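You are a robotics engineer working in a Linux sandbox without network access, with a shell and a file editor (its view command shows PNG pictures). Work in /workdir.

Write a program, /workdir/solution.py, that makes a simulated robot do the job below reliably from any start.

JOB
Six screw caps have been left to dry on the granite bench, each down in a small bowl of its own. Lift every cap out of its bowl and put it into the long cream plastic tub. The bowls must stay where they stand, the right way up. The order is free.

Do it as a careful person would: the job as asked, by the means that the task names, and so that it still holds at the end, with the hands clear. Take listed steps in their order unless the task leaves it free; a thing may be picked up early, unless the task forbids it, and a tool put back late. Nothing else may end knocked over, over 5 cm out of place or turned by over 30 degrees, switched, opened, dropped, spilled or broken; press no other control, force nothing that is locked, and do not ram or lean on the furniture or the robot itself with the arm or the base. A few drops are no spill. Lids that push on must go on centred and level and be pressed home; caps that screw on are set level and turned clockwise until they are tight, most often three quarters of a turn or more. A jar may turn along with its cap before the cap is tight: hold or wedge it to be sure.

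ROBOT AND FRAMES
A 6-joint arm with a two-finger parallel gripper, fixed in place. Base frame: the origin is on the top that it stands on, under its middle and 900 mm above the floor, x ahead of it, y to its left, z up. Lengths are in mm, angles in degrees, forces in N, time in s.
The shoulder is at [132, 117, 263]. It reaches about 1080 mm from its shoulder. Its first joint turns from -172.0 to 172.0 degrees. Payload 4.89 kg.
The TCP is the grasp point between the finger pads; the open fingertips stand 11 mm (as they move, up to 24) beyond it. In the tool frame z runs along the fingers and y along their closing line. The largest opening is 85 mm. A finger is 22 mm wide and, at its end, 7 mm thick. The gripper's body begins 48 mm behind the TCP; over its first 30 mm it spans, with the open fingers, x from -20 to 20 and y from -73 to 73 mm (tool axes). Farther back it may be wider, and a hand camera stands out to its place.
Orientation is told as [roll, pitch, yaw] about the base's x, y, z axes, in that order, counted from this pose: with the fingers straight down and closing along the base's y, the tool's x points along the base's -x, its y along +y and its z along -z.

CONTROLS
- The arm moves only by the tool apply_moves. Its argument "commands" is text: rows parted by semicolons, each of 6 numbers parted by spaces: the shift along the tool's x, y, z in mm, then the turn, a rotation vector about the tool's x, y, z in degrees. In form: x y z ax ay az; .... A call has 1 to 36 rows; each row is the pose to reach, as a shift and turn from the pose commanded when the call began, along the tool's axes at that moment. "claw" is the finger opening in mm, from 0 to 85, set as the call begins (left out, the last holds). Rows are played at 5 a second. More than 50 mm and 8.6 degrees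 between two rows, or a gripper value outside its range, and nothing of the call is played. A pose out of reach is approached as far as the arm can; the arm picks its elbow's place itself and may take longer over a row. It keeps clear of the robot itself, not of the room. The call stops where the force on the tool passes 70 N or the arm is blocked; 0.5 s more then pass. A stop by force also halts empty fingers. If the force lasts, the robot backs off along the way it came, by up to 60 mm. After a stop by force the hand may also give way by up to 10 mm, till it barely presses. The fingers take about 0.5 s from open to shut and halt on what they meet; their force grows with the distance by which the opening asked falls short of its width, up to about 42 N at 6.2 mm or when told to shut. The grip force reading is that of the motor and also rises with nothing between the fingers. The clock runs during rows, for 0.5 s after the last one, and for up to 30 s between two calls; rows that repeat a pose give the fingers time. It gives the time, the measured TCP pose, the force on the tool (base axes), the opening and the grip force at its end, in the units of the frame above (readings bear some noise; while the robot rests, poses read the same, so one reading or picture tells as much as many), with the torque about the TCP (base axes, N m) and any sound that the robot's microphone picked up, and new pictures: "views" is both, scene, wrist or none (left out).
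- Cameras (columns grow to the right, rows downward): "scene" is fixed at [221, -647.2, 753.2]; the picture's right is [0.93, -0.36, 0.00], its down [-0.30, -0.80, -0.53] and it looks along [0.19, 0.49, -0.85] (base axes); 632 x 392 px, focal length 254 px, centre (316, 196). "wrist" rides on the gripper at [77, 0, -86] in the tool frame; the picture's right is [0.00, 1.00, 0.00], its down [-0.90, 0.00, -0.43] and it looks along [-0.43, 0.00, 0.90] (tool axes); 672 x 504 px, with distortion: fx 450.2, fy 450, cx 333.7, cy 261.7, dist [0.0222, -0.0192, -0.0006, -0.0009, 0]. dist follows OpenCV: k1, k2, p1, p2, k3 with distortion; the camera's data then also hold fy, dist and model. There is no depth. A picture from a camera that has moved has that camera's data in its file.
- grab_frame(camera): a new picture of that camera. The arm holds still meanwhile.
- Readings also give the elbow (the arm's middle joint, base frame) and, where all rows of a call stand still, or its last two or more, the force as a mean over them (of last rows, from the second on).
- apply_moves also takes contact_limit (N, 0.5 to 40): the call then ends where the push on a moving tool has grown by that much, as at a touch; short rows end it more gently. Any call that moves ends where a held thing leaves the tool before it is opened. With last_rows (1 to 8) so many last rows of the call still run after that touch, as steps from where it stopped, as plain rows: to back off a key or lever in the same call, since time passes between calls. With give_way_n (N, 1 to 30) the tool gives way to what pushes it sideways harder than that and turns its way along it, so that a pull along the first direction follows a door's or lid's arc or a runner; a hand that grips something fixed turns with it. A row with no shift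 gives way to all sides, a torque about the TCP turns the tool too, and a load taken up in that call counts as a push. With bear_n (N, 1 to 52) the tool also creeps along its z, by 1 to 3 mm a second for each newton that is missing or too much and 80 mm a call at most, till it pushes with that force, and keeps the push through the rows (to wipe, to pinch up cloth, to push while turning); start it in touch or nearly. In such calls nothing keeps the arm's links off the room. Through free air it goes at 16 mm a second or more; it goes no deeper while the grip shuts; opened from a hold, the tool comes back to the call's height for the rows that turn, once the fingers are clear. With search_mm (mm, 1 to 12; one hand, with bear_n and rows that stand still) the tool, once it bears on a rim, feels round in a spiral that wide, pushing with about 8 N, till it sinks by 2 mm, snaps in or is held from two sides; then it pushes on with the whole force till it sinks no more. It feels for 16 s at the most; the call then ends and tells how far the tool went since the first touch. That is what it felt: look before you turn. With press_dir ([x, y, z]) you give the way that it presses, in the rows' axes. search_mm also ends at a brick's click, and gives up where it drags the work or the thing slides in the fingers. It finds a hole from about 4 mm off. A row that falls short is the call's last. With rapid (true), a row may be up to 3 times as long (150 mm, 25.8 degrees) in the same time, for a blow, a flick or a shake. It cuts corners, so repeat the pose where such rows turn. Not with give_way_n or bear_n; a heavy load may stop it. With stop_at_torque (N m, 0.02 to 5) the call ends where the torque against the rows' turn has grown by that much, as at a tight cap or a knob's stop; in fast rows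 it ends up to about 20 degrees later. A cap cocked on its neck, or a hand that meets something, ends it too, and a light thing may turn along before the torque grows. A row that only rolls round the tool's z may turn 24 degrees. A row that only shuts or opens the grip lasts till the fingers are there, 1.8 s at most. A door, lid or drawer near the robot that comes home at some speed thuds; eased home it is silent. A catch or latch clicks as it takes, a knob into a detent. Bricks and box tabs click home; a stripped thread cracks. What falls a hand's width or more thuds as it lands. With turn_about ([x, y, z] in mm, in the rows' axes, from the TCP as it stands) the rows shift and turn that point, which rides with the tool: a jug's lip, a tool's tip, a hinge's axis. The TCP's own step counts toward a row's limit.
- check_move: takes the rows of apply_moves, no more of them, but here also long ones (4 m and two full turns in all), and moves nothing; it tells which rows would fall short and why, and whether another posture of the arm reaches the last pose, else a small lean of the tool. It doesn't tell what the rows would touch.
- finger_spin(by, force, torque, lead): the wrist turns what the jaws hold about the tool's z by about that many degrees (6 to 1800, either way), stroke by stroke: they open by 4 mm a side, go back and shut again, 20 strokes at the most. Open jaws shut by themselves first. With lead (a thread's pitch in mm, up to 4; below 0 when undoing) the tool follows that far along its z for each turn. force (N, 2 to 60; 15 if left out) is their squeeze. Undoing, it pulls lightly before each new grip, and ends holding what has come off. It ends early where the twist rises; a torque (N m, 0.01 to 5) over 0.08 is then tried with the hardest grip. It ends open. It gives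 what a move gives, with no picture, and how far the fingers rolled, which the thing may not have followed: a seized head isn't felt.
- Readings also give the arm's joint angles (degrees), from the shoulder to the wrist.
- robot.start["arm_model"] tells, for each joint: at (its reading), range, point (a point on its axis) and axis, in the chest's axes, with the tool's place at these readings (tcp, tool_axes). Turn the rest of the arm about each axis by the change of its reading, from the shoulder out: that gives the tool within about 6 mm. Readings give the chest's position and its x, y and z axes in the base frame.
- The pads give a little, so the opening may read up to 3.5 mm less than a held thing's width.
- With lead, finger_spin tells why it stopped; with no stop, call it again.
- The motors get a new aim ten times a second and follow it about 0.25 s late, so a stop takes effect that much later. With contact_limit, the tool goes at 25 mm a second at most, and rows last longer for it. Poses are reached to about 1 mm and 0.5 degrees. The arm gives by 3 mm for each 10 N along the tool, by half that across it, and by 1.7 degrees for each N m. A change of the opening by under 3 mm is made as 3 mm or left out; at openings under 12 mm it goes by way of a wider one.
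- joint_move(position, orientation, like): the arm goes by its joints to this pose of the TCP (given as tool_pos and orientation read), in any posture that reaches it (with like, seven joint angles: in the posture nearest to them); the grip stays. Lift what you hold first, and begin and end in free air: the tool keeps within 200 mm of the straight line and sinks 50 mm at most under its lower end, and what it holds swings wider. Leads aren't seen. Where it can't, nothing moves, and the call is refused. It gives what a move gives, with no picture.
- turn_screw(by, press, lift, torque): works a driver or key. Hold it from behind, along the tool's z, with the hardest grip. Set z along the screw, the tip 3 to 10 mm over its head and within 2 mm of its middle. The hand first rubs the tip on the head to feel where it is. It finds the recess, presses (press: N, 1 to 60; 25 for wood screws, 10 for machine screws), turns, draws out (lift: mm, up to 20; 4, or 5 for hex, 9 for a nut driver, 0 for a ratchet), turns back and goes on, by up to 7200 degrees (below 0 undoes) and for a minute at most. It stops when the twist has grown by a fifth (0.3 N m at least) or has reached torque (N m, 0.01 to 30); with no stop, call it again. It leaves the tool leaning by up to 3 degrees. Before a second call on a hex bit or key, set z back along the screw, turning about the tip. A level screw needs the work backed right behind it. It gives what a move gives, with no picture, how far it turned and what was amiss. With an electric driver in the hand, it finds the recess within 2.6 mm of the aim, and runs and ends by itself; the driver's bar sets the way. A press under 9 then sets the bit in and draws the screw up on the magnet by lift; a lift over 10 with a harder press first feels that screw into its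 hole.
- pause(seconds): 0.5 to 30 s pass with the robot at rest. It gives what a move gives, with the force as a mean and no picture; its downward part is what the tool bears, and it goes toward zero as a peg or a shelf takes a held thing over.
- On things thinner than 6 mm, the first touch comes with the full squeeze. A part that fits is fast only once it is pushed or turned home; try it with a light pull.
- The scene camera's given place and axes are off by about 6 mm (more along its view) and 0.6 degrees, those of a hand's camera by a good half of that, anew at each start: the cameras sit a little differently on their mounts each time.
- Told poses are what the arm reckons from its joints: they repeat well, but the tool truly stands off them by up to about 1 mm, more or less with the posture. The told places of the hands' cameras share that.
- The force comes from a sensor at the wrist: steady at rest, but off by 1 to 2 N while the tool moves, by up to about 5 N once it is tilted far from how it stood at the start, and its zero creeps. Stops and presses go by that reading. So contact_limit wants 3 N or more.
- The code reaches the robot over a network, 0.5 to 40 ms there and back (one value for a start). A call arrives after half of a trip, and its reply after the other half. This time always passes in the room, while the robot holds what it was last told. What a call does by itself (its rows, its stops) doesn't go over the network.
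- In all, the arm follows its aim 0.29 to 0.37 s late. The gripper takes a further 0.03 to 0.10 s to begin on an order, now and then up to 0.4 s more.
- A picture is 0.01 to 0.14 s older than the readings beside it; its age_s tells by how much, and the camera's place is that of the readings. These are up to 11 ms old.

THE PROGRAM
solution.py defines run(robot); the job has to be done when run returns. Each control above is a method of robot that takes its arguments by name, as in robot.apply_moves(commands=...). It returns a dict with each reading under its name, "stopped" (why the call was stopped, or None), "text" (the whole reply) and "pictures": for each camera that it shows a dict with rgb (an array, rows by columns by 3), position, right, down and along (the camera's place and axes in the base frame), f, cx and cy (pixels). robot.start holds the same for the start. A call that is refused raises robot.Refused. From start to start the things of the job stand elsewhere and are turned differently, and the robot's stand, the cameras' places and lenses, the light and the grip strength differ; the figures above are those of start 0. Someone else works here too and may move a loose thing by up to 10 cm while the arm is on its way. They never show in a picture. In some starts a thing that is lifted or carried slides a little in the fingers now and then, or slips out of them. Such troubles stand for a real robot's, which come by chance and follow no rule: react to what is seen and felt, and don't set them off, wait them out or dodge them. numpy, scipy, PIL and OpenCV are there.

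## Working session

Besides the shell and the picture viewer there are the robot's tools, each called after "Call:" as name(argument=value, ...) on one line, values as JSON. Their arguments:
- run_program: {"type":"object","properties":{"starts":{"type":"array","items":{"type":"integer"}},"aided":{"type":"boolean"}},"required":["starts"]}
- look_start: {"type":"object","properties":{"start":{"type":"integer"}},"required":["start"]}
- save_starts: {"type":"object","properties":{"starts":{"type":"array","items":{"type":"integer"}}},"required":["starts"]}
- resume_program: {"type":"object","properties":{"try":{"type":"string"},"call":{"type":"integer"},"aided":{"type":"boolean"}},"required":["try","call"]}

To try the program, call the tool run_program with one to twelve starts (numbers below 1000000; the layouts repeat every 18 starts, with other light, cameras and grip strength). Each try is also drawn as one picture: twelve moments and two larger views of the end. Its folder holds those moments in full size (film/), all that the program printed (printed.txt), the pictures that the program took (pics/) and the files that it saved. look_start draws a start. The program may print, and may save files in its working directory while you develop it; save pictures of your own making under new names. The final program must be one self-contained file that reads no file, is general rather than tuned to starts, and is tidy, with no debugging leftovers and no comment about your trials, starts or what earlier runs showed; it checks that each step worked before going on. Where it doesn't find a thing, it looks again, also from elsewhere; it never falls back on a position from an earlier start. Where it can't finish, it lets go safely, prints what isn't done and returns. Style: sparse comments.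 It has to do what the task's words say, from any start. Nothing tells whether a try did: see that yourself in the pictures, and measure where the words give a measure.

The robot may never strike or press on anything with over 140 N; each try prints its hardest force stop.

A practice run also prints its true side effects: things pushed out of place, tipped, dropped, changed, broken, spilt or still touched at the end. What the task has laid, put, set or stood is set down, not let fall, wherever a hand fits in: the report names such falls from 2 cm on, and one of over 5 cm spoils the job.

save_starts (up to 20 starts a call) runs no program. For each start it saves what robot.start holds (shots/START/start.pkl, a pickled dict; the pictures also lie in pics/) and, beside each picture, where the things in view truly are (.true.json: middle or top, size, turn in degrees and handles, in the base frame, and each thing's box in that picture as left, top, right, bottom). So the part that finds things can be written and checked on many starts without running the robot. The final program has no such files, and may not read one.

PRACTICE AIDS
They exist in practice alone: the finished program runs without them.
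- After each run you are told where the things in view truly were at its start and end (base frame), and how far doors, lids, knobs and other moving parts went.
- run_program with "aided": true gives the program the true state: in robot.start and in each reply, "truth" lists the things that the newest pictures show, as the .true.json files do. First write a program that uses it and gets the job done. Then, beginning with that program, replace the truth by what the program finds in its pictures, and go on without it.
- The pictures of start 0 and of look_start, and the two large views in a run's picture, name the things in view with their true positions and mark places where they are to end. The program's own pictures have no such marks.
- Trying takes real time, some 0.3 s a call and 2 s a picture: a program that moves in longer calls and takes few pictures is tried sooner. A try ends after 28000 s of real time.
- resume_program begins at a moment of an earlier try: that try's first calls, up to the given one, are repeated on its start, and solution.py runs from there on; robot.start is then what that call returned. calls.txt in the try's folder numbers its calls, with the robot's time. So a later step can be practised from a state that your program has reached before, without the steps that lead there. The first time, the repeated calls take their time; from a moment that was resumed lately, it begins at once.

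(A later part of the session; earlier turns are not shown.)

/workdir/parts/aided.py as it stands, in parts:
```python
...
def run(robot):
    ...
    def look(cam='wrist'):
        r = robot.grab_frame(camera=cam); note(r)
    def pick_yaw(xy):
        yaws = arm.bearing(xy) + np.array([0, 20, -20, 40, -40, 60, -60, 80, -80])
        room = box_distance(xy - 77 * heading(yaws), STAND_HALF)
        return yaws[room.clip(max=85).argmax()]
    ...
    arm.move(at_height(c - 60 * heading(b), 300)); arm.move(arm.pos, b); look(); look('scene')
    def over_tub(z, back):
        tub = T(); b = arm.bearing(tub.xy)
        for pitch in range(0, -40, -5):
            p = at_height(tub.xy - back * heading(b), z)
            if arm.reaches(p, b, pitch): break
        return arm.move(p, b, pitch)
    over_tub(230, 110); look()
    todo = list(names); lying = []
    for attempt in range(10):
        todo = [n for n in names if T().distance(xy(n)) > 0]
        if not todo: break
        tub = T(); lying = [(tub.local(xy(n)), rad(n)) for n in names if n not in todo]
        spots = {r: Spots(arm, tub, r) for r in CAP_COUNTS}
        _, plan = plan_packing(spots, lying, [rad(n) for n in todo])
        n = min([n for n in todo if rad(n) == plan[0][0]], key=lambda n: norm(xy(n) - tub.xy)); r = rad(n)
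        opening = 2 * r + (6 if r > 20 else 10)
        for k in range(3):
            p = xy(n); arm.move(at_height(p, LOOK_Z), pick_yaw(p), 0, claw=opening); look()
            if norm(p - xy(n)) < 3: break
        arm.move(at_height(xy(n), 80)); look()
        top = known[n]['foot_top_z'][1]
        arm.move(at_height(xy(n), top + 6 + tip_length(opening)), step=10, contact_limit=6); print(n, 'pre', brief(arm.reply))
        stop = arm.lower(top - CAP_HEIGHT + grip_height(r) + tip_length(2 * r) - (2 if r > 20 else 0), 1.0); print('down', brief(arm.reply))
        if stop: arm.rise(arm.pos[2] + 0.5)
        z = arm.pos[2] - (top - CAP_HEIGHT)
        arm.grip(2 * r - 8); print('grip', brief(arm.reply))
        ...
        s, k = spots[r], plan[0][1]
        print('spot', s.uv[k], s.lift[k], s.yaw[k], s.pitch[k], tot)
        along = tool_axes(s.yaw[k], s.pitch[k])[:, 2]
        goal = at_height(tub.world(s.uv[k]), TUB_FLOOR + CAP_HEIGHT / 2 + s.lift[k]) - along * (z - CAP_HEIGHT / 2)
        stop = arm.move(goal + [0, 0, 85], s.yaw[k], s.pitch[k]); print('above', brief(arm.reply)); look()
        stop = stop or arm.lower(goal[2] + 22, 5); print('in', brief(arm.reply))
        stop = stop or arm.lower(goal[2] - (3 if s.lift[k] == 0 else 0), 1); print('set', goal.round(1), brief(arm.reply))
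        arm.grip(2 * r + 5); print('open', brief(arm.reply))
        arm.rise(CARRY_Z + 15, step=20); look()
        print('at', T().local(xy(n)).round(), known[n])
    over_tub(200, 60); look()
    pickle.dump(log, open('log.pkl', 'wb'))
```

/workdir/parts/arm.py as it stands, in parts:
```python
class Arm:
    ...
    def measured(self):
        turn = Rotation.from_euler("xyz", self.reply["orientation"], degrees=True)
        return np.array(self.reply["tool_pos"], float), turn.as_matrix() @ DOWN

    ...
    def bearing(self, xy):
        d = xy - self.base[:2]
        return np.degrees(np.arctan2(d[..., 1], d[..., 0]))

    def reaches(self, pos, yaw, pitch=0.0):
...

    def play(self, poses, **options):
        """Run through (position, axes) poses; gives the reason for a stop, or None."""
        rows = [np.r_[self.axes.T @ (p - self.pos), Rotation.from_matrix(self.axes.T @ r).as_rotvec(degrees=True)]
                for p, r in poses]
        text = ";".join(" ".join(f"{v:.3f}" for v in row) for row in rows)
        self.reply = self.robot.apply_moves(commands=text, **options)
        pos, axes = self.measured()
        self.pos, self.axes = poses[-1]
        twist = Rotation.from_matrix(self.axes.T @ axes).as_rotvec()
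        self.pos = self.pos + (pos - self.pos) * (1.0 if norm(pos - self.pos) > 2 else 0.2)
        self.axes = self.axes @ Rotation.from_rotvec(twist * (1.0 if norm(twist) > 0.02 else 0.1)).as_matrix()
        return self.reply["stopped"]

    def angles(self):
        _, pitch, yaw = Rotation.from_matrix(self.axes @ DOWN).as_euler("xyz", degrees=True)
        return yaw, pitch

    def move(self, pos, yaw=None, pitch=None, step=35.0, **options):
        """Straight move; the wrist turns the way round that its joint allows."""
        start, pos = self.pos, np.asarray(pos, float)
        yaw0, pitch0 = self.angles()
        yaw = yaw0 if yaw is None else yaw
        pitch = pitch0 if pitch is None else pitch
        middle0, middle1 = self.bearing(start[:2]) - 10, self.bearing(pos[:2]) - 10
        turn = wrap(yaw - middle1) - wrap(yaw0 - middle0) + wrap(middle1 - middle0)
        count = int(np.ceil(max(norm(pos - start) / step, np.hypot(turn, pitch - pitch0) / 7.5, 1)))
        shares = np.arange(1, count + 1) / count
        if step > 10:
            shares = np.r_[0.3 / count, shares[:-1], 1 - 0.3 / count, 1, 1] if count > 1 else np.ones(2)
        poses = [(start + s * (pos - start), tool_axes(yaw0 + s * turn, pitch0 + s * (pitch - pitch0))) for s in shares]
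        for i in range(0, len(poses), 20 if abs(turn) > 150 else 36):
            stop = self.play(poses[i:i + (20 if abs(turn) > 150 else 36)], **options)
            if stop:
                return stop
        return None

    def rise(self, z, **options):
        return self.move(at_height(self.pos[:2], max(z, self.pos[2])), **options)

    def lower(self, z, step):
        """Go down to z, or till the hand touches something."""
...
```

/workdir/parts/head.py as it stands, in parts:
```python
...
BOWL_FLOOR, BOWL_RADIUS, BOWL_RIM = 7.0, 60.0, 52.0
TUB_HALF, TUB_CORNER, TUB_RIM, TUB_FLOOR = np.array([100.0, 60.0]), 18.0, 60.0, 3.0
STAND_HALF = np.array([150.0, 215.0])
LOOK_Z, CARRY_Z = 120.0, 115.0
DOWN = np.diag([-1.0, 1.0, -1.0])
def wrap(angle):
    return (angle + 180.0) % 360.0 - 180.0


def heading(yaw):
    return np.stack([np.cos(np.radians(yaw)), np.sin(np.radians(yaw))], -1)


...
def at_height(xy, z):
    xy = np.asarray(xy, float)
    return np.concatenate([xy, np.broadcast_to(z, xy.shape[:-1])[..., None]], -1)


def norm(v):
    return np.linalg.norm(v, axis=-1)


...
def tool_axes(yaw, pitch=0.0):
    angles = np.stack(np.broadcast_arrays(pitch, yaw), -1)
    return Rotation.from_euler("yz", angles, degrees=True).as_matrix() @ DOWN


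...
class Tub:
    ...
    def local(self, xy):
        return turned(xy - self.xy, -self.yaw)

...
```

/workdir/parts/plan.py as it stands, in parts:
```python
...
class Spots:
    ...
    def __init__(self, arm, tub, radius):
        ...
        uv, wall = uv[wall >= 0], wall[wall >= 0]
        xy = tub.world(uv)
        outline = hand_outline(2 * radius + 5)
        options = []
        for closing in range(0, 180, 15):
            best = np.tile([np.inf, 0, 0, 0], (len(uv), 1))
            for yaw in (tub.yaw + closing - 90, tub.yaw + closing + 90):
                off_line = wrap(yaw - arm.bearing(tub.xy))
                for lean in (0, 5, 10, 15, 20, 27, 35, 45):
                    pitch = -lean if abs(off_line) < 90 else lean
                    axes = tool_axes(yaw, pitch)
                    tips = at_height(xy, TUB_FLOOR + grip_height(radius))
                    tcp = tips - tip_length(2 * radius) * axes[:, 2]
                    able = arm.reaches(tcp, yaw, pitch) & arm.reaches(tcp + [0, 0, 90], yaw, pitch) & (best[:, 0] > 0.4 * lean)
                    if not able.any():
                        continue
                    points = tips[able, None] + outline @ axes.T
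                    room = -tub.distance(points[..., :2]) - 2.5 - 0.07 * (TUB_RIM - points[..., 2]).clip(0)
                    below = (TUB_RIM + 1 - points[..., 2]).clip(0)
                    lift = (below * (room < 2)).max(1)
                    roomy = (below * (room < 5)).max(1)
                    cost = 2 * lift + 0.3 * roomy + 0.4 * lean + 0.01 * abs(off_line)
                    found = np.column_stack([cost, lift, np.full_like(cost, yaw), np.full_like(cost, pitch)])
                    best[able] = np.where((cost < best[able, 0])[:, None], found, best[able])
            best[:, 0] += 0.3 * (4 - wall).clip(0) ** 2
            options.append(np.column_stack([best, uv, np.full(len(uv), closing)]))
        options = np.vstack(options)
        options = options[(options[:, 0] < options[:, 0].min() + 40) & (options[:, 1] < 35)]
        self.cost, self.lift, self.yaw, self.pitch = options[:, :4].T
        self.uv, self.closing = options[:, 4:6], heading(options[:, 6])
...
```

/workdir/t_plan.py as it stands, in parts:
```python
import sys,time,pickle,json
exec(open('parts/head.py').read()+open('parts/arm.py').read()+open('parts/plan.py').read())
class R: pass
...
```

Call:
run_program(starts=[1,3], aided=true)

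```text
start 1: the program ran to its end; ended at 226 s after 118 calls; force stops 0; side effects: none; picture: runs/004_start1/film.png
truly, at the start (base frame, mm): strawberry jam jar lid middle [380.0, 45.0, 15.0], turned 0.0 degrees; food tub middle [847.0, -80.0, 30.0], turned 3.0 degrees; peanut butter jar lid middle [520.0, 45.0, 15.0], turned 0.0 degrees; sweetener bottle cap middle [380.0, -90.0, 15.0], turned 0.0 degrees; honey bottle cap middle [520.0, -90.0, 15.0], turned 0.0 degrees; soy sauce bottle cap middle [660.0, -90.0, 15.0], turned 0.0 degrees; fabric softener bottle cap middle [660.0, 45.0, 15.0], turned 0.0 degrees; potato ricer ram middle [480.0, -450.0, 241.0], slid to -0.0 (shut 0.0, open 83.0); oiling dauber middle [360.0, -310.0, 33.0], turned 0.0 degrees; glass middle [270.0, -270.0, 55.0], turned 0.0 degrees; bowl middle [470.0, -240.0, 27.0], turned 0.0 degrees; oil dish middle [350.0, -390.0, 18.0], turned 0.0 degrees; bowl middle [380.0, -90.0, 24.0], turned 0.0 degrees; bowl middle [520.0, -90.0, 24.0], turned 0.0 degrees; boiled potato middle [653.0, -226.0, 25.0], turned 3.0 degrees; boiled potato middle [667.0, -268.0, 24.0], turned -2.0 degrees
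truly, at the end (base frame, mm): strawberry jam jar lid middle [824.0, -101.0, 12.0], turned 70.0 degrees; food tub middle [847.0, -80.0, 30.0], turned 3.0 degrees; peanut butter jar lid middle [870.0, -58.0, 12.0], turned -75.0 degrees; sweetener bottle cap middle [919.0, -76.0, 12.0], turned 19.0 degrees; honey bottle cap middle [776.0, -84.0, 12.0], turned 14.0 degrees; soy sauce bottle cap middle [810.0, -50.0, 12.0], turned -79.0 degrees; fabric softener bottle cap middle [886.0, -111.0, 12.0], turned -92.0 degrees; bowl middle [660.0, -90.0, 26.0], turned 0.0 degrees; coffee bean cup middle [850.0, -240.0, 40.0], turned 0.0 degrees; bowl middle [660.0, 45.0, 26.0], turned 0.0 degrees; boiled potato middle [653.0, -226.0, 25.0], turned 3.0 degrees; saucer middle [660.0, -250.0, 11.0], turned 0.0 degrees; boiled potato middle [667.0, -268.0, 24.0], turned -2.0 degrees; chickpea cup middle [960.0, -260.0, 40.0], turned 0.0 degrees; bowl middle [520.0, -90.0, 24.0], turned 0.0 degrees; bowl middle [520.0, 45.0, 26.0], turned 0.0 degrees
truly, parts that move: potato ricer ram slides from 0 (shut) to 83 (open) mm: -0 at the start, -0 to -0 on the way, -0 at the end
3 [775.5, -84.2, 56.0] [0.1, 0.0, 3.0] F[-0.1, -0.1, 0.0] w35.6 g19.7 None 
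set [775.1 -83.8  33.7] t185.8 [775.5, -84.1, 35.4] [0.1, 0.0, 3.0] F[-0.3, 0.2, 0.5] w35.6 g19.8 stopped in row 25: the force on the tool changed by as much as was asked; the commanded pose now lies on the row's line, as far along as the tool got 
open t187.3 [775.5, -84.1, 35.4] [0.1, 0.0, 3.0] F[-0.7, 0.4, -0.1] w40.8 g0.0 None 
   moved {'name': 'honey bottle cap', 'centre': [776.0, -84.0, 12.0], 'size': [36.0, 36.0, 16.0], 'yaw': 14.0, 'tilt': 0, 'foot_top_z': [4.0, 20.0]}
at [-71.  -0.] {'name': 'honey bottle cap', 'centre': [776.0, -84.0, 12.0], 'size': [36.0, 36.0, 16.0], 'yaw': 14.0, 'tilt': 0, 'foot_top_z': [4.0, 20.0]}
sweetener bottle cap pre t197.4 [380.3, -89.6, 51.1] [-0.2, 0.0, -15.8] F[-0.8, 0.3, 0.4] w45.6 g0.1 None 
down t200.9 [380.4, -89.3, 38.2] [-0.2, 0.0, -15.8] F[-0.1, 0.4, 0.1] w45.6 g0.0 None 
grip t202.3 [380.4, -89.3, 38.2] [-0.2, 0.0, -15.8] F[0.1, 0.2, 0.2] w35.6 g19.8 None 
up t204.4 [380.1, -89.3, 114.8] [0.1, 0.2, -15.8] F[-0.9, 0.1, -0.7] w35.6 g20.0 None 
   moved {'name': 'sweetener bottle cap', 'centre': [380.0, -89.0, 92.0], 'size': [36.0, 36.0, 16.0], 'yaw': 0.0, 'tilt': 1, 'foot_top_z': [84.0, 100.0]}
over t208.1 [796.8, -74.8, 139.9] [0.1, 0.2, -5.8] F[-0.4, -0.1, -0.6] w35.6 g19.3 None 
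   moved {'name': 'sweetener bottle cap', 'centre': [797.0, -75.0, 117.0], 'size': [36.0, 36.0, 16.0], 'yaw': 10.0, 'tilt': 0, 'foot_top_z': [109.0, 125.0]}
spot [72.  0.] 0.0 3.0 0.0 1.2284890277073333
above t211.0 [918.5, -76.2, 118.5] [0.4, -0.2, 2.7] F[-0.7, 0.4, 0.1] w35.6 g19.6 None 
   moved {'name': 'sweetener bottle cap', 'centre': [919.0, -76.0, 96.0], 'size': [36.0, 36.0, 16.0], 'yaw': 19.0, 'tilt': 0, 'foot_top_z': [87.0, 104.0]}
in t214.3 [918.8, -76.5, 56.1] [0.4, -0.1, 2.7] F[-0.9, 0.2, 0.0] w35.6 g19.6 None 
set [918.9 -76.2  33.6] t220.0 [919.0, -76.2, 35.1] [0.4, -0.2, 2.7] F[0.0, 0.0, 1.7] w35.6 g19.4 stopped in row 26: the force on the tool changed by as much as was asked; the commanded pose now lies on the row's line, as far along as the tool got 
open t221.4 [919.0, -76.2, 35.0] [0.4, -0.2, 2.7] F[-0.2, -0.1, 0.6] w40.8 g0.0 None 
   moved {'name': 'sweetener bottle cap', 'centre': [919.0, -76.0, 12.0], 'size': [36.0, 36.0, 16.0], 'yaw': 19.0, 'tilt': 0, 'foot_top_z': [4.0, 20.0]}
at [72.  0.] {'name': 'sweetener bottle cap', 'centre': [919.0, -76.0, 12.0], 'size': [36.0, 36.0, 16.0], 'yaw': 19.0, 'tilt': 0, 'foot_top_z': [4.0, 20.0]}

start 3: the program crashed; ended at 160 s after 92 calls; force stops 0; side effects: honey bottle/cap is still touched; picture: runs/004_start3/film.png
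truly, at the start (base frame, mm): strawberry jam jar lid middle [301.0, -237.0, 15.0], turned -45.0 degrees; food tub middle [747.0, -735.0, 30.0], turned 159.0 degrees; peanut butter jar lid middle [400.0, -336.0, 15.0], turned -45.0 degrees; sweetener bottle cap middle [205.0, -332.0, 15.0], turned -45.0 degrees; honey bottle cap middle [304.0, -431.0, 15.0], turned -45.0 degrees; soy sauce bottle cap middle [403.0, -530.0, 15.0], turned -45.0 degrees; fabric softener bottle cap middle [499.0, -435.0, 15.0], turned -45.0 degrees
truly, at the end (base frame, mm): strawberry jam jar lid middle [717.0, -694.0, 34.0], turned -41.0 degrees; food tub middle [749.0, -726.0, 30.0], turned 156.0 degrees; peanut butter jar lid middle [716.0, -701.0, 16.0], turned -30.0 degrees; sweetener bottle cap middle [205.0, -332.0, 15.0], turned -45.0 degrees; honey bottle cap middle [719.0, -692.0, 115.0], turned -19.0 degrees; chickpea cup middle [495.0, -863.0, 40.0], turned -45.0 degrees; meal bowl middle [587.0, -940.0, 28.0], turned -45.0 degrees; coffee bean cup middle [431.0, -771.0, 40.0], turned -45.0 degrees; bowl middle [499.0, -435.0, 26.0], turned -45.0 degrees; bowl middle [403.0, -530.0, 26.0], turned -45.0 degrees; sweet potato middle [438.0, -974.0, 18.0], turned -40.0 degrees; boiled potato middle [302.0, -621.0, 25.0], turned -42.0 degrees; kitchen scale middle [686.0, -1110.0, 9.0], turned 135.0 degrees; saucer middle [290.0, -643.0, 11.0], turned -45.0 degrees; boiled potato middle [282.0, -661.0, 24.0], turned -47.0 degrees
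truly, parts that move: kitchen scale tare button slides from 0 (shut) to 2 (open) mm: -0 at the start, -0 to -0 on the way, -0 at the end
0.0] w57.2 g22.5 stopped in row 15: the force on the tool changed by as much as was asked; the commanded pose now lies on the row's line, as far along as the tool got 
open t137.0 [713.6, -693.0, 74.9] [-0.2, -8.2, -39.7] F[0.3, -0.2, -0.2] w63.1 g0.1 None 
   moved {'name': 'strawberry jam jar lid', 'centre': [717.0, -694.0, 34.0], 'size': [58.0, 57.0, 15.0], 'yaw': -41.0, 'tilt': 0, 'foot_top_z': [27.0, 42.0]}
   moved {'name': 'fabric softener bottle cap', 'centre': [718.0, -697.0, 12.0], 'size': [36.0, 36.0, 16.0], 'yaw': -64.0, 'tilt': 0, 'foot_top_z': [4.0, 20.0]}
at [ 42. -16.] {'name': 'strawberry jam jar lid', 'centre': [717.0, -694.0, 34.0], 'size': [58.0, 57.0, 15.0], 'yaw': -41.0, 'tilt': 0, 'foot_top_z': [27.0, 42.0]}
honey bottle cap pre t147.0 [303.8, -431.8, 51.3] [-0.1, -0.2, -60.5] F[-0.3, 0.0, 0.1] w46.0 g0.0 None 
down t150.4 [303.8, -431.8, 37.6] [-0.1, -0.2, -60.5] F[0.1, 0.1, 0.2] w46.0 g0.1 None 
grip t152.1 [303.8, -431.7, 37.5] [-0.1, -0.2, -60.5] F[0.0, 0.0, 0.0] w35.6 g22.9 None 
up t154.2 [303.6, -431.8, 115.3] [-0.1, -0.2, -60.5] F[-0.2, -0.2, -0.5] w35.6 g22.6 None 
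   moved {'name': 'honey bottle cap', 'centre': [304.0, -431.0, 93.0], 'size': [36.0, 36.0, 16.0], 'yaw': -45.0, 'tilt': 0, 'foot_top_z': [85.0, 101.0]}
over t158.3 [715.4, -688.1, 139.1] [0.0, -10.0, -46.3] F[-0.1, 0.2, -0.2] w35.6 g22.2 None 
   moved {'name': 'honey bottle cap', 'centre': [718.0, -691.0, 117.0], 'size': [36.0, 36.0, 16.0], 'yaw': -28.0, 'tilt': 10, 'foot_top_z': [105.0, 129.0]}
spot [-4. 20.] 0.0 111.0 27.0 32.021776218786705
Traceback (most recent call last):
  File "solution.py", line 330, in run
    stop = arm.move(goal + [0, 0, 85], s.yaw[k], s.pitch[k]); print('above', brief(arm.reply)); look()
  File "solution.py", line 163, in move
    stop = self.play(poses[i:i + (20 if abs(turn) > 150 else 36)], **options)
  File "solution.py", line 137, in play
    self.reply = self.robot.apply_moves(commands=text, **options)
                 ~~~~~~~~~~~~~~~~~~~~~~^^^^^^^^^^^^^^^^^^^^^^^^^^
Refused: row 1 steps farther than a row can; nothing moved
```

```bash
cd /workdir; sed -e 's/stopped in row/STOP/; s/the force on the tool changed.*/touch/' runs/004_start3/printed.txt | grep -v -e '^pre' | sed -e "s/'size.*'tilt/tilt/" | cut -c1-200 | head -75; sed -e 's/stopped in row/STOP/; s/the force on the tool changed.*/touch/' runs/004_start1/printed.txt | grep -e ^down -e ^grip -e ^set -e ^spot | cut -c1-150
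```

```text
fabric softener bottle cap pre t18.5 [499.2, -435.1, 51.5] [0.0, 0.1, -44.6] F[-0.1, 0.1, 0.2] w46.0 g0.0 None 
down t21.9 [499.4, -435.1, 38.4] [0.0, 0.0, -44.6] F[0.1, 0.1, 0.3] w46.0 g0.0 None 
grip t23.4 [499.4, -435.1, 38.3] [0.0, 0.0, -44.6] F[-0.1, -0.1, 0.3] w35.6 g22.9 None 
up t25.5 [499.3, -435.1, 115.0] [0.0, 0.1, -44.6] F[-0.4, -0.4, 0.1] w35.6 g22.5 None 
   moved {'name': 'fabric softener bottle cap', 'centre': [499.0, -434.0, 92.0], tilt': 0, 'foot_top_z': [84.0, 100.0]}
over t28.8 [712.3, -698.6, 140.5] [0.1, -15.2, -47.2] F[0.7, -0.2, -0.4] w35.6 g22.9 None 
   moved {'name': 'fabric softener bottle cap', 'centre': [716.0, -702.0, 118.0], tilt': 15, 'foot_top_z': [105.0, 130.0]}
spot [ 12. -20.] 5.288935853791742 189.0 35.0 180.21854214620242
above t31.4 [713.4, -699.6, 137.3] [0.1, -9.2, -61.5] F[0.2, 0.0, -0.3] w35.6 g22.0 None 
   moved {'name': 'fabric softener bottle cap', 'centre': [715.0, -702.0, 114.0], tilt': 9, 'foot_top_z': [103.0, 125.0]}
in t35.5 [713.4, -699.5, 56.8] [0.0, -9.0, -61.4] F[0.5, -0.2, -0.1] w35.6 g22.8 None 
set [ 730.  -714.1   34.8] t40.0 [713.4, -700.4, 41.7] [0.1, -9.0, -61.5] F[-0.2, -0.1, 1.5] w35.6 g22.5 STOP 20: touch
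open t41.5 [713.4, -700.3, 41.9] [0.0, -9.5, -61.4] F[0.1, -0.3, 0.7] w41.1 g0.1 None 
   moved {'name': 'fabric softener bottle cap', 'centre': [716.0, -704.0, 12.0], tilt': 0, 'foot_top_z': [4.0, 20.0]}
at [ 41. -16.] {'name': 'fabric softener bottle cap', 'centre': [716.0, -704.0, 12.0], tilt': 0, 'foot_top_z': [4.0, 20.0]}
peanut butter jar lid pre t52.4 [399.8, -335.9, 46.1] [0.0, -0.2, -44.8] F[-0.3, -0.1, 0.1] w64.5 g0.1 None 
down t56.0 [399.9, -336.2, 34.8] [0.1, -0.2, -44.8] F[-0.3, -0.3, 1.8] w64.5 g0.0 STOP 14: touch
grip t58.6 [399.9, -336.1, 35.1] [0.0, -0.2, -44.8] F[0.0, -0.6, 0.5] w57.2 g23.0 None 
up t60.7 [400.1, -335.6, 114.9] [0.0, -0.2, -44.8] F[-0.1, 0.0, -0.3] w57.2 g22.6 None 
   moved {'name': 'peanut butter jar lid', 'centre': [400.0, -335.0, 94.0], tilt': 0, 'foot_top_z': [87.0, 102.0]}
over t64.8 [713.3, -698.1, 139.5] [0.0, -14.8, -47.0] F[0.4, 0.0, -0.6] w57.2 g22.5 None 
   moved {'name': 'peanut butter jar lid', 'centre': [716.0, -701.0, 122.0], tilt': 15, 'foot_top_z': [108.0, 137.0]}
spot [12. 24.] 0.0 98.0 27.0 227.53091974672162
above t67.0 [713.9, -703.2, 136.5] [-0.1, -10.1, -29.5] F[0.6, -0.1, -0.5] w57.2 g22.5 None 
   moved {'name': 'peanut butter jar lid', 'centre': [716.0, -704.0, 119.0], tilt': 10, 'foot_top_z': [107.0, 131.0]}
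in t71.4 [713.4, -703.0, 51.4] [-0.2, -10.1, -29.5] F[0.7, -0.1, -0.1] w57.2 g23.1 None 
set [ 726.6 -742.3   29.4] t74.6 [713.5, -702.8, 42.6] [0.2, -10.1, -29.6] F[0.7, -0.5, 1.1] w57.2 g22.6 STOP 13: touch
open t76.2 [713.4, -702.8, 42.6] [0.2, -10.1, -29.1] F[0.6, -0.1, -0.5] w63.1 g0.0 None 
   moved {'name': 'food tub', 'centre': [749.0, -728.0, 30.0], tilt': 0, 'foot_top_z': [0.0, 60.0]}
   moved {'name': 'peanut butter jar lid', 'centre': [715.0, -703.0, 16.0], tilt': 0, 'foot_top_z': [8.0, 23.0]}
   moved {'name': 'fabric softener bottle cap', 'centre': [717.0, -699.0, 12.0], tilt': 0, 'foot_top_z': [4.0, 20.0]}
at [41. -9.] {'name': 'peanut butter jar lid', 'centre': [715.0, -703.0, 16.0], tilt': 0, 'foot_top_z': [8.0, 23.0]}
soy sauce bottle cap pre t86.3 [402.7, -530.6, 52.0] [0.0, 0.2, -57.0] F[-0.1, 0.1, 0.5] w46.0 g0.0 None 
down t89.8 [402.7, -530.8, 38.0] [0.0, 0.2, -57.0] F[0.1, 0.1, 0.6] w46.0 g0.1 None 
grip t91.3 [402.7, -530.8, 37.9] [0.0, 0.2, -57.0] F[0.0, 0.0, 0.8] w35.6 g23.1 None 
up t93.3 [403.1, -530.2, 115.0] [0.0, 0.2, -57.0] F[0.0, 0.4, -0.5] w35.6 g23.0 None 
   moved {'name': 'soy sauce bottle cap', 'centre': [403.0, -530.0, 91.0], tilt': 0, 'foot_top_z': [83.0, 99.0]}
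over t96.9 [715.8, -690.8, 140.2] [-0.2, -10.1, -46.3] F[0.4, 0.3, -0.5] w35.6 g23.0 None 
   moved {'name': 'soy sauce bottle cap', 'centre': [719.0, -694.0, 116.0], tilt': 10, 'foot_top_z': [104.0, 127.0]}
spot [ -8. -20.] 5.288935853791742 186.0 35.0 211.66834870079333
above t98.7 [716.3, -690.7, 138.4] [-0.1, -8.0, -53.2] F[0.5, 0.1, -0.3] w35.6 g22.5 None 
   moved {'name': 'soy sauce bottle cap', 'centre': [718.0, -693.0, 114.0], tilt': 8, 'foot_top_z': [103.0, 125.0]}
in t102.9 [715.4, -690.5, 57.3] [-0.1, -8.0, -53.2] F[-0.2, 0.1, 0.0] w35.6 g22.7 None 
set [ 751.4 -714.4   34.7] t104.4 [715.3, -690.4, 56.9] [-0.1, -8.0, -53.2] F[0.1, -0.1, 0.4] w35.6 g22.6 STOP 5: touch
open t105.9 [715.3, -690.4, 56.9] [-0.1, -8.0, -53.2] F[0.0, -0.2, -0.2] w41.6 g0.1 None 
   moved {'name': 'soy sauce bottle cap', 'centre': [717.0, -693.0, 31.0], tilt': 0, 'foot_top_z': [23.0, 39.0]}
at [ 43. -19.] {'name': 'soy sauce bottle cap', 'centre': [717.0, -693.0, 31.0], tilt': 0, 'foot_top_z': [23.0, 39.0]}
strawberry jam jar lid pre t117.1 [301.7, -237.4, 46.9] [0.1, 0.1, -44.4] F[-0.2, 0.1, 0.3] w64.5 g0.1 None 
down t120.6 [301.7, -237.4, 34.8] [0.2, 0.1, -44.4] F[-0.6, 0.3, 1.8] w64.9 g0.1 STOP 14: touch
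grip t123.2 [301.7, -237.2, 35.1] [0.2, 0.2, -44.4] F[-0.3, 0.2, 0.1] w57.2 g23.2 None 
up t125.3 [300.8, -236.9, 114.9] [0.2, 0.2, -44.4] F[-0.2, 0.4, 0.1] w57.2 g22.9 None 
   moved {'name': 'strawberry jam jar lid', 'centre': [300.0, -236.0, 94.0], tilt': 0, 'foot_top_z': [86.0, 102.0]}
over t130.2 [714.3, -691.9, 140.0] [0.0, -9.8, -46.7] F[-0.1, 0.0, -0.6] w57.2 g22.5 None 
   moved {'name': 'strawberry jam jar lid', 'centre': [716.0, -694.0, 120.0], tilt': 10, 'foot_top_z': [107.0, 132.0]}
spot [-8. 24.] 0.0 96.0 35.0 109.2009717137512
above t131.9 [714.1, -693.0, 138.7] [0.1, -8.0, -39.7] F[-0.4, -0.2, -0.6] w57.2 g22.4 None 
in t135.5 [713.6, -693.0, 74.8] [-0.2, -8.2, -39.7] F[-0.1, -0.4, 0.0] w57.2 g22.5 STOP 15: touch
set [ 745.3 -741.2   27.9] t135.5 [713.6, -693.0, 74.8] [-0.2, -8.2, -39.7] F[-0.1, -0.4, 0.0] w57.2 g22.5 STOP 15: touch
open t137.0 [713.6, -693.0, 74.9] [-0.2, -8.2, -39.7] F[0.3, -0.2, -0.2] w63.1 g0.1 None 
   moved {'name': 'strawberry jam jar lid', 'centre': [717.0, -694.0, 34.0], tilt': 0, 'foot_top_z': [27.0, 42.0]}
   moved {'name': 'fabric softener bottle cap', 'centre': [718.0, -697.0, 12.0], tilt': 0, 'foot_top_z': [4.0, 20.0]}
at [ 42. -16.] {'name': 'strawberry jam jar lid', 'centre': [717.0, -694.0, 34.0], tilt': 0, 'foot_top_z': [27.0, 42.0]}
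honey bottle cap pre t147.0 [303.8, -431.8, 51.3] [-0.1, -0.2, -60.5] F[-0.3, 0.0, 0.1] w46.0 g0.0 None 
down t150.4 [303.8, -431.8, 37.6] [-0.1, -0.2, -60.5] F[0.1, 0.1, 0.2] w46.0 g0.1 None 
grip t152.1 [303.8, -431.7, 37.5] [-0.1, -0.2, -60.5] F[0.0, 0.0, 0.0] w35.6 g22.9 None 
up t154.2 [303.6, -431.8, 115.3] [-0.1, -0.2, -60.5] F[-0.2, -0.2, -0.5] w35.6 g22.6 None 
   moved {'name': 'honey bottle cap', 'centre': [304.0, -431.0, 93.0], tilt': 0, 'foot_top_z': [85.0, 101.0]}
over t158.3 [715.4, -688.1, 139.1] [0.0, -10.0, -46.3] F[-0.1, 0.2, -0.2] w35.6 g22.2 None 
   moved {'name': 'honey bottle cap', 'centre': [718.0, -691.0, 117.0], tilt': 10, 'foot_top_z': [105.0, 129.0]}
spot [-4. 20.] 0.0 111.0 27.0 32.021776218786705
Traceback (most recent call last):
down t19.4 [659.8, -89.6, 38.0] [0.1, 0.0, -8.5] F[-0.5, 0.4, 0.4] w46.0 g0.0 None 
grip t20.9 [659.8, -89.6, 37.9] [0.1, 0.0, -8.5] F[-0.6, 0.5, 0.3] w35.6 g19.8 None 
spot [-36.  32.] 0.0 -87.0 0.0 10.060828998929477
set [809.4 -49.9  33.6] t40.6 [810.0, -50.3, 34.9] [-0.1, -0.1, -87.0] F[-0.7, -0.1, 0.7] w35.6 g19.5 STOP 25: touch
down t57.1 [659.9, 45.2, 38.2] [-0.2, 0.1, 4.4] F[-0.2, -0.1, -0.2] w46.4 g0.1 None 
grip t58.5 [660.0, 45.2, 38.1] [-0.2, 0.1, 4.4] F[-0.2, 0.4, -0.3] w35.2 g19.5 None 
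spot [ 36. -32.] 0.0 -87.0 0.0 8.379302386474013
set [ 884.6 -110.1   33.6] t77.7 [884.7, -110.6, 35.4] [0.0, 0.2, -86.7] F[-0.4, 0.2, 0.3] w35.2 g20.0 STOP 26: touch
down t94.0 [520.4, 45.1, 34.7] [0.3, 0.0, 5.3] F[-1.0, 0.3, 0.6] w64.4 g0.0 STOP 14: touch
grip t96.5 [520.1, 45.3, 34.9] [0.0, -0.2, 5.3] F[-0.2, -0.1, 0.0] w57.2 g19.8 None 
spot [24. 20.] 0.0 -72.0 0.0 7.03314437931331
set [869.9 -58.8  30.4] t115.2 [870.2, -58.5, 30.6] [0.0, -0.1, -71.8] F[0.2, 0.7, 0.5] w57.2 g19.4 STOP 26: touch
down t131.3 [380.2, 45.0, 34.9] [-0.2, -0.1, 8.1] F[-0.3, -0.5, 1.4] w63.2 g0.3 STOP 14: touch
grip t133.8 [380.1, 45.0, 34.9] [-0.1, -0.1, 8.1] F[-1.1, -0.8, -0.5] w57.6 g19.5 None 
spot [-24. -20.] 0.0 78.0 0.0 4.7684538288460665
set [ 824.1 -101.2   31.8] t153.0 [824.1, -101.8, 31.8] [0.0, -0.1, 77.6] F[-1.4, -0.2, 0.3] w57.6 g19.6 STOP 24: touch
down t168.2 [519.7, -89.5, 38.5] [-0.2, 0.1, -11.0] F[-0.9, -0.1, 0.5] w46.4 g0.0 None 
grip t169.6 [519.7, -89.6, 38.5] [-0.2, 0.1, -11.0] F[-0.7, 0.3, 0.7] w35.6 g20.0 None 
spot [-72.   0.] 0.0 3.0 0.0 2.6842258737950244
set [775.1 -83.8  33.7] t185.8 [775.5, -84.1, 35.4] [0.1, 0.0, 3.0] F[-0.3, 0.2, 0.5] w35.6 g19.8 STOP 25: touch
down t200.9 [380.4, -89.3, 38.2] [-0.2, 0.0, -15.8] F[-0.1, 0.4, 0.1] w45.6 g0.0 None 
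grip t202.3 [380.4, -89.3, 38.2] [-0.2, 0.0, -15.8] F[0.1, 0.2, 0.2] w35.6 g19.8 None 
spot [72.  0.] 0.0 3.0 0.0 1.2284890277073333
set [918.9 -76.2  33.6] t220.0 [919.0, -76.2, 35.1] [0.4, -0.2, 2.7] F[0.0, 0.0, 1.7] w35.6 g19.4 STOP 26: touch
```

View /workdir/runs/004_start1/film.png

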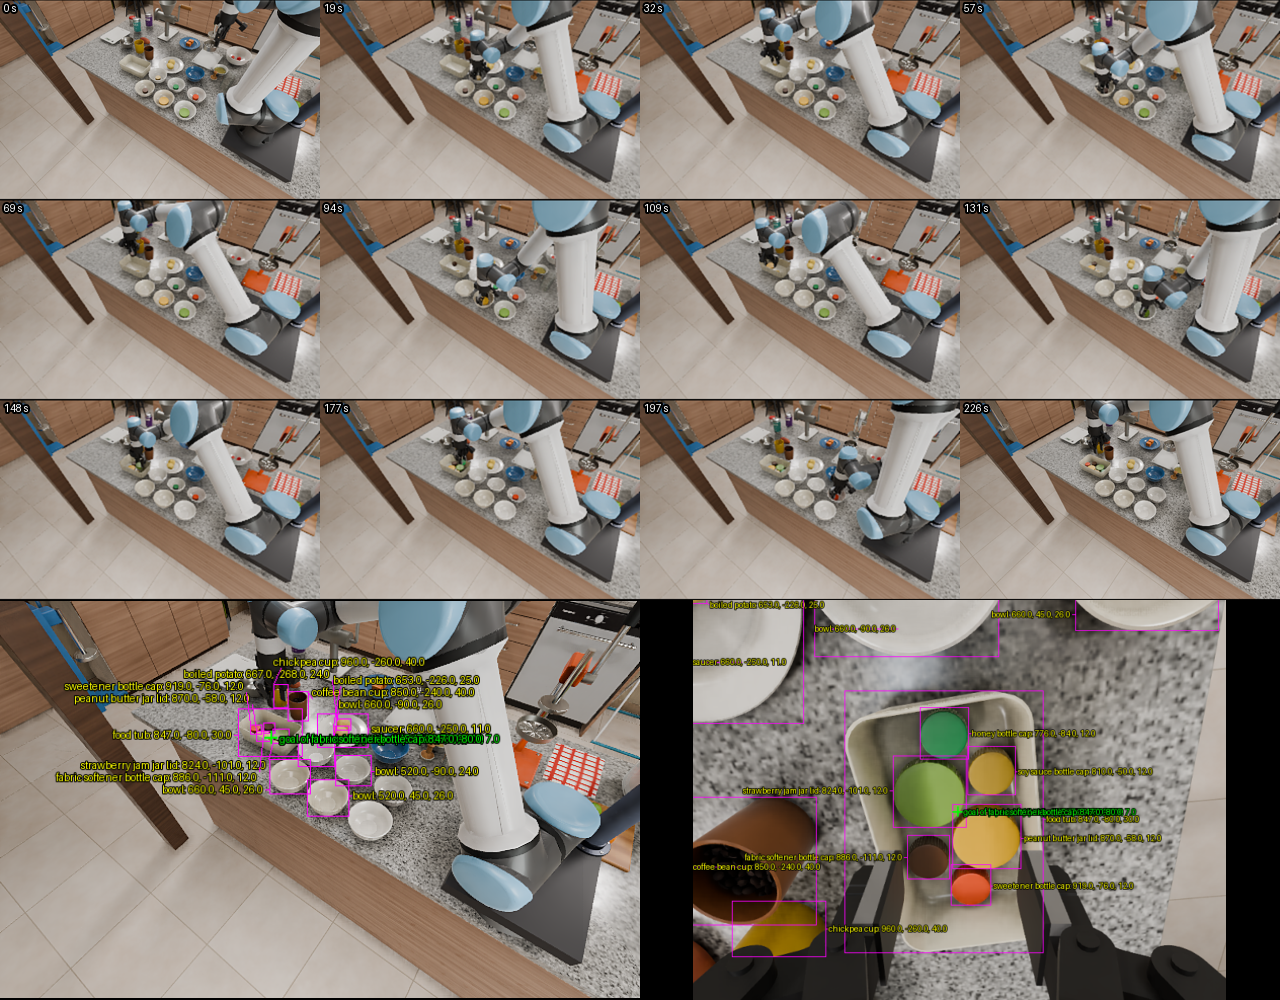

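```bash
cd /workdir; python3 - <<'EOF'
s=open('parts/arm.py').read()
i=s.index('    def play(')
s=s[:i]+'''    def play(self, poses, **options):
        """Run through (position, axes) poses; gives the reason for a stop, or None."""
        rows = [np.r_[self.axes.T @ (p - self.pos), Rotation.from_matrix(self.axes.T @ r).as_rotvec(degrees=True)]
                for p, r in poses]
        text = ";".join(" ".join(f"{v:.3f}" for v in row) for row in rows)
        self.reply = self.robot.apply_moves(commands=text, **options)
        pos, axes = self.measured()
        self.pos, self.axes = poses[-1]
        miss, twist = pos - self.pos, Rotation.from_matrix(self.axes.T @ axes).as_rotvec()
        self.pos = self.pos + miss * (1.0 if self.reply["stopped"] or norm(miss) > 2 else 0.2)
        self.axes = self.axes @ Rotation.from_rotvec(twist * (1.0 if norm(twist) > 0.02 else 0.1)).as_matrix()
        return self.reply["stopped"] or ("fell short" if norm(miss) > 4 or norm(twist) > 0.05 else None)

    def path(self, pos, yaw, pitch, step):
        """Positions, yaws and pitches along a straight move, with the wrist turning the way its joint allows."""
        _, pitch0, yaw0 = Rotation.from_matrix(self.axes @ DOWN).as_euler("xyz", degrees=True)
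        yaw, pitch = yaw0 if yaw is None else yaw, pitch0 if pitch is None else pitch
        middle0, middle1 = self.bearing(self.pos[:2]) - 10, self.bearing(pos[:2]) - 10
        turn = wrap(yaw - middle1) - wrap(yaw0 - middle0) + wrap(middle1 - middle0)
        count = int(np.ceil(max(norm(pos - self.pos) / step, np.hypot(turn, pitch - pitch0) / 7.5, 1)))
        shares = np.arange(1, count + 1) / count
        if step > 10:
            shares = np.r_[0.3 / count, shares[:-1], 1 - 0.3 / count, 1, 1]
        return self.pos + shares[:, None] * (pos - self.pos), yaw0 + shares * turn, pitch0 + shares * (pitch - pitch0)

    def move(self, pos, yaw=None, pitch=None, step=35.0, **options):
        points, yaws, pitches = self.path(np.asarray(pos, float), yaw, pitch, step)
        poses = list(zip(points, tool_axes(yaws, pitches)))
        rows = 20 if np.ptp(yaws) > 150 else 36
        for i in range(0, len(poses), rows):
            stop = self.play(poses[i:i + rows], **options)
            if stop:
                return stop
        return None

    def travel(self, pos, yaw, pitch=0.0, **options):
        """A move through free air; where the way is out of reach, the hand turns nearer to the base."""
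        if not self.reaches(*self.path(pos, yaw, pitch, 20.0))[3:].all():
            via = at_height(pos[:2], max(pos[2], self.pos[2]))
            while norm(via[:2]) > 600 and not self.reaches(via, self.bearing(via[:2])):
                via[:2] -= 10 * heading(self.bearing(via[:2]))
            stop = self.move(via, None, 0.0, **options) or self.move(via, yaw)
            if stop:
                return stop
        return self.move(pos, yaw, pitch, **options)

    def rise(self, z, **options):
        return self.move(at_height(self.pos[:2], max(z, self.pos[2])), **options)

    def lower(self, z, step):
        """Go down to z, or till the hand touches something."""
        return self.move(at_height(self.pos[:2], z), step=step, contact_limit=4)

    def grip(self, opening):
        return self.play([(self.pos, self.axes)] * 3, claw=float(opening))

'''
open('parts/arm.py','w').write(s)
s=open('parts/head.py').read().replace('18.0, 60.0, 3.0','18.0, 60.0, 4.0'); open('parts/head.py','w').write(s)
s=open('parts/plan.py').read()
s=s.replace("(0, 5, 10, 15, 20, 27, 35, 45)","(0, 5, 10, 15, 20, 27, 35)")
s=s.replace("""                    able = arm.reaches(tcp, yaw, pitch) & arm.reaches(tcp + [0, 0, 90], yaw, pitch) & (best[:, 0] > 0.4 * lean)
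                    if not able.any():
""","""                    tilt_cost = lean * (0.1 + radius / 80)
                    able = arm.reaches(tcp, yaw, pitch) & arm.reaches(tcp + [0, 0, 100], yaw, pitch) & (best[:, 0] > tilt_cost)
                    if pitch < -10 or not able.any():
""").replace("0.3 * roomy + 0.4 * lean","0.3 * roomy + tilt_cost")
open('parts/plan.py','w').write(s)
s=open('parts/aided.py').read()
s=s.replace("return arm.move(p, b, pitch)","return arm.travel(p, b, pitch)").replace("arm.move(at_height(p, LOOK_Z), pick_yaw(p), 0, claw=opening)","arm.travel(at_height(p, LOOK_Z), pick_yaw(p), 0, claw=opening)").replace("arm.move(goal + [0, 0, 85]","arm.travel(goal + [0, 0, 85]")
s=s.replace("""    todo = list(names); lying = []
""","""    todo = list(names); lying = []
    n = min(names, key=lambda n: norm(xy(n) - T().xy))
    for dy, z in ((80, 150), (0, 200), (-80, 110)):
        arm.travel(at_height(xy(n), z), arm.bearing(xy(n)) + dy); look()
""")
s=s.replace("arm.rise(CARRY_Z + 15, step=20)","arm.rise(arm.pos[2] + 95, step=20)")
s=s.replace("    pickle.dump(log, open('log.pkl', 'wb'))","    pickle.dump(log, open('log.pkl', 'wb'))\n    print(('.' * 100 + '\\n') * 20)\n    for n in names: print(n[:8], T().local(xy(n)).round(), known[n]['foot_top_z'], known[n]['tilt'])")
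open('parts/aided.py','w').write(s)
EOF
cat parts/{head,arm,plan,aided}.py > solution.py; python3 t_plan.py 0 3 2 15
```

```text
0 [6.000e+01 1.000e-01 2.629e+02] 134.0 817.0 100.0 242.1 [1712, 3337] 0.4 2.2 50.6
    18.0 [40. 32.] lift 0.0 yaw 59 pitch 0
    29.0 [ 24. -20.] lift 0.0 yaw 44 pitch -5
    18.0 [72.  4.] lift 0.0 yaw -31 pitch 0
    18.0 [-40. -12.] lift 0.0 yaw -166 pitch 15
    29.0 [ 24. -20.] lift 0.0 yaw 44 pitch -5
    18.0 [-12.  28.] lift 0.0 yaw 59 pitch -10
3 [6.00e+01 1.00e-01 2.63e+02] 134.0 817.1 100.0 242.0 [308, 760] 0.2 1.0 191.1
    29.0 [60.  0.] lift 7.9 yaw 26 pitch -10
    18.0 [ 8. -8.] lift 0.0 yaw -139 pitch 27
    18.0 [20. 32.] lift 0.0 yaw 131 pitch 35
    29.0 [60.  0.] lift 7.9 yaw 26 pitch -10
    18.0 [60.  0.] lift 0.0 yaw 26 pitch -10
    18.0 [-36.   0.] lift 0.0 yaw -154 pitch 35
2 [6.010e+01 1.000e-01 2.631e+02] 134.1 817.0 100.0 242.3 [1663, 3194] 0.4 1.9 48.6
    29.0 [ 32. -24.] lift 1.7 yaw 25 pitch -10
    18.0 [28. 32.] lift 0.0 yaw -155 pitch 20
    18.0 [-36. -32.] lift 0.0 yaw 25 pitch 0
    18.0 [-72.   0.] lift 0.0 yaw -65 pitch -5
    18.0 [72.  8.] lift 0.0 yaw 130 pitch 27
    29.0 [-24.  20.] lift 0.0 yaw -5 pitch -10
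15 [5.990e+01 1.000e-01 2.632e+02] 134.0 817.0 100.0 242.3 [1207, 2471] 0.3 1.7 67.3
    29.0 [-24.  20.] lift 0.0 yaw 30 pitch -10
    29.0 [-24.  20.] lift 0.0 yaw 30 pitch -10
    18.0 [-36. -32.] lift 0.0 yaw 60 pitch -5
    18.0 [ 16. -16.] lift 0.0 yaw 120 pitch 27
    18.0 [44. 16.] lift 0.0 yaw -150 pitch 27
    18.0 [-72.  -4.] lift 0.0 yaw -30 pitch 0
```

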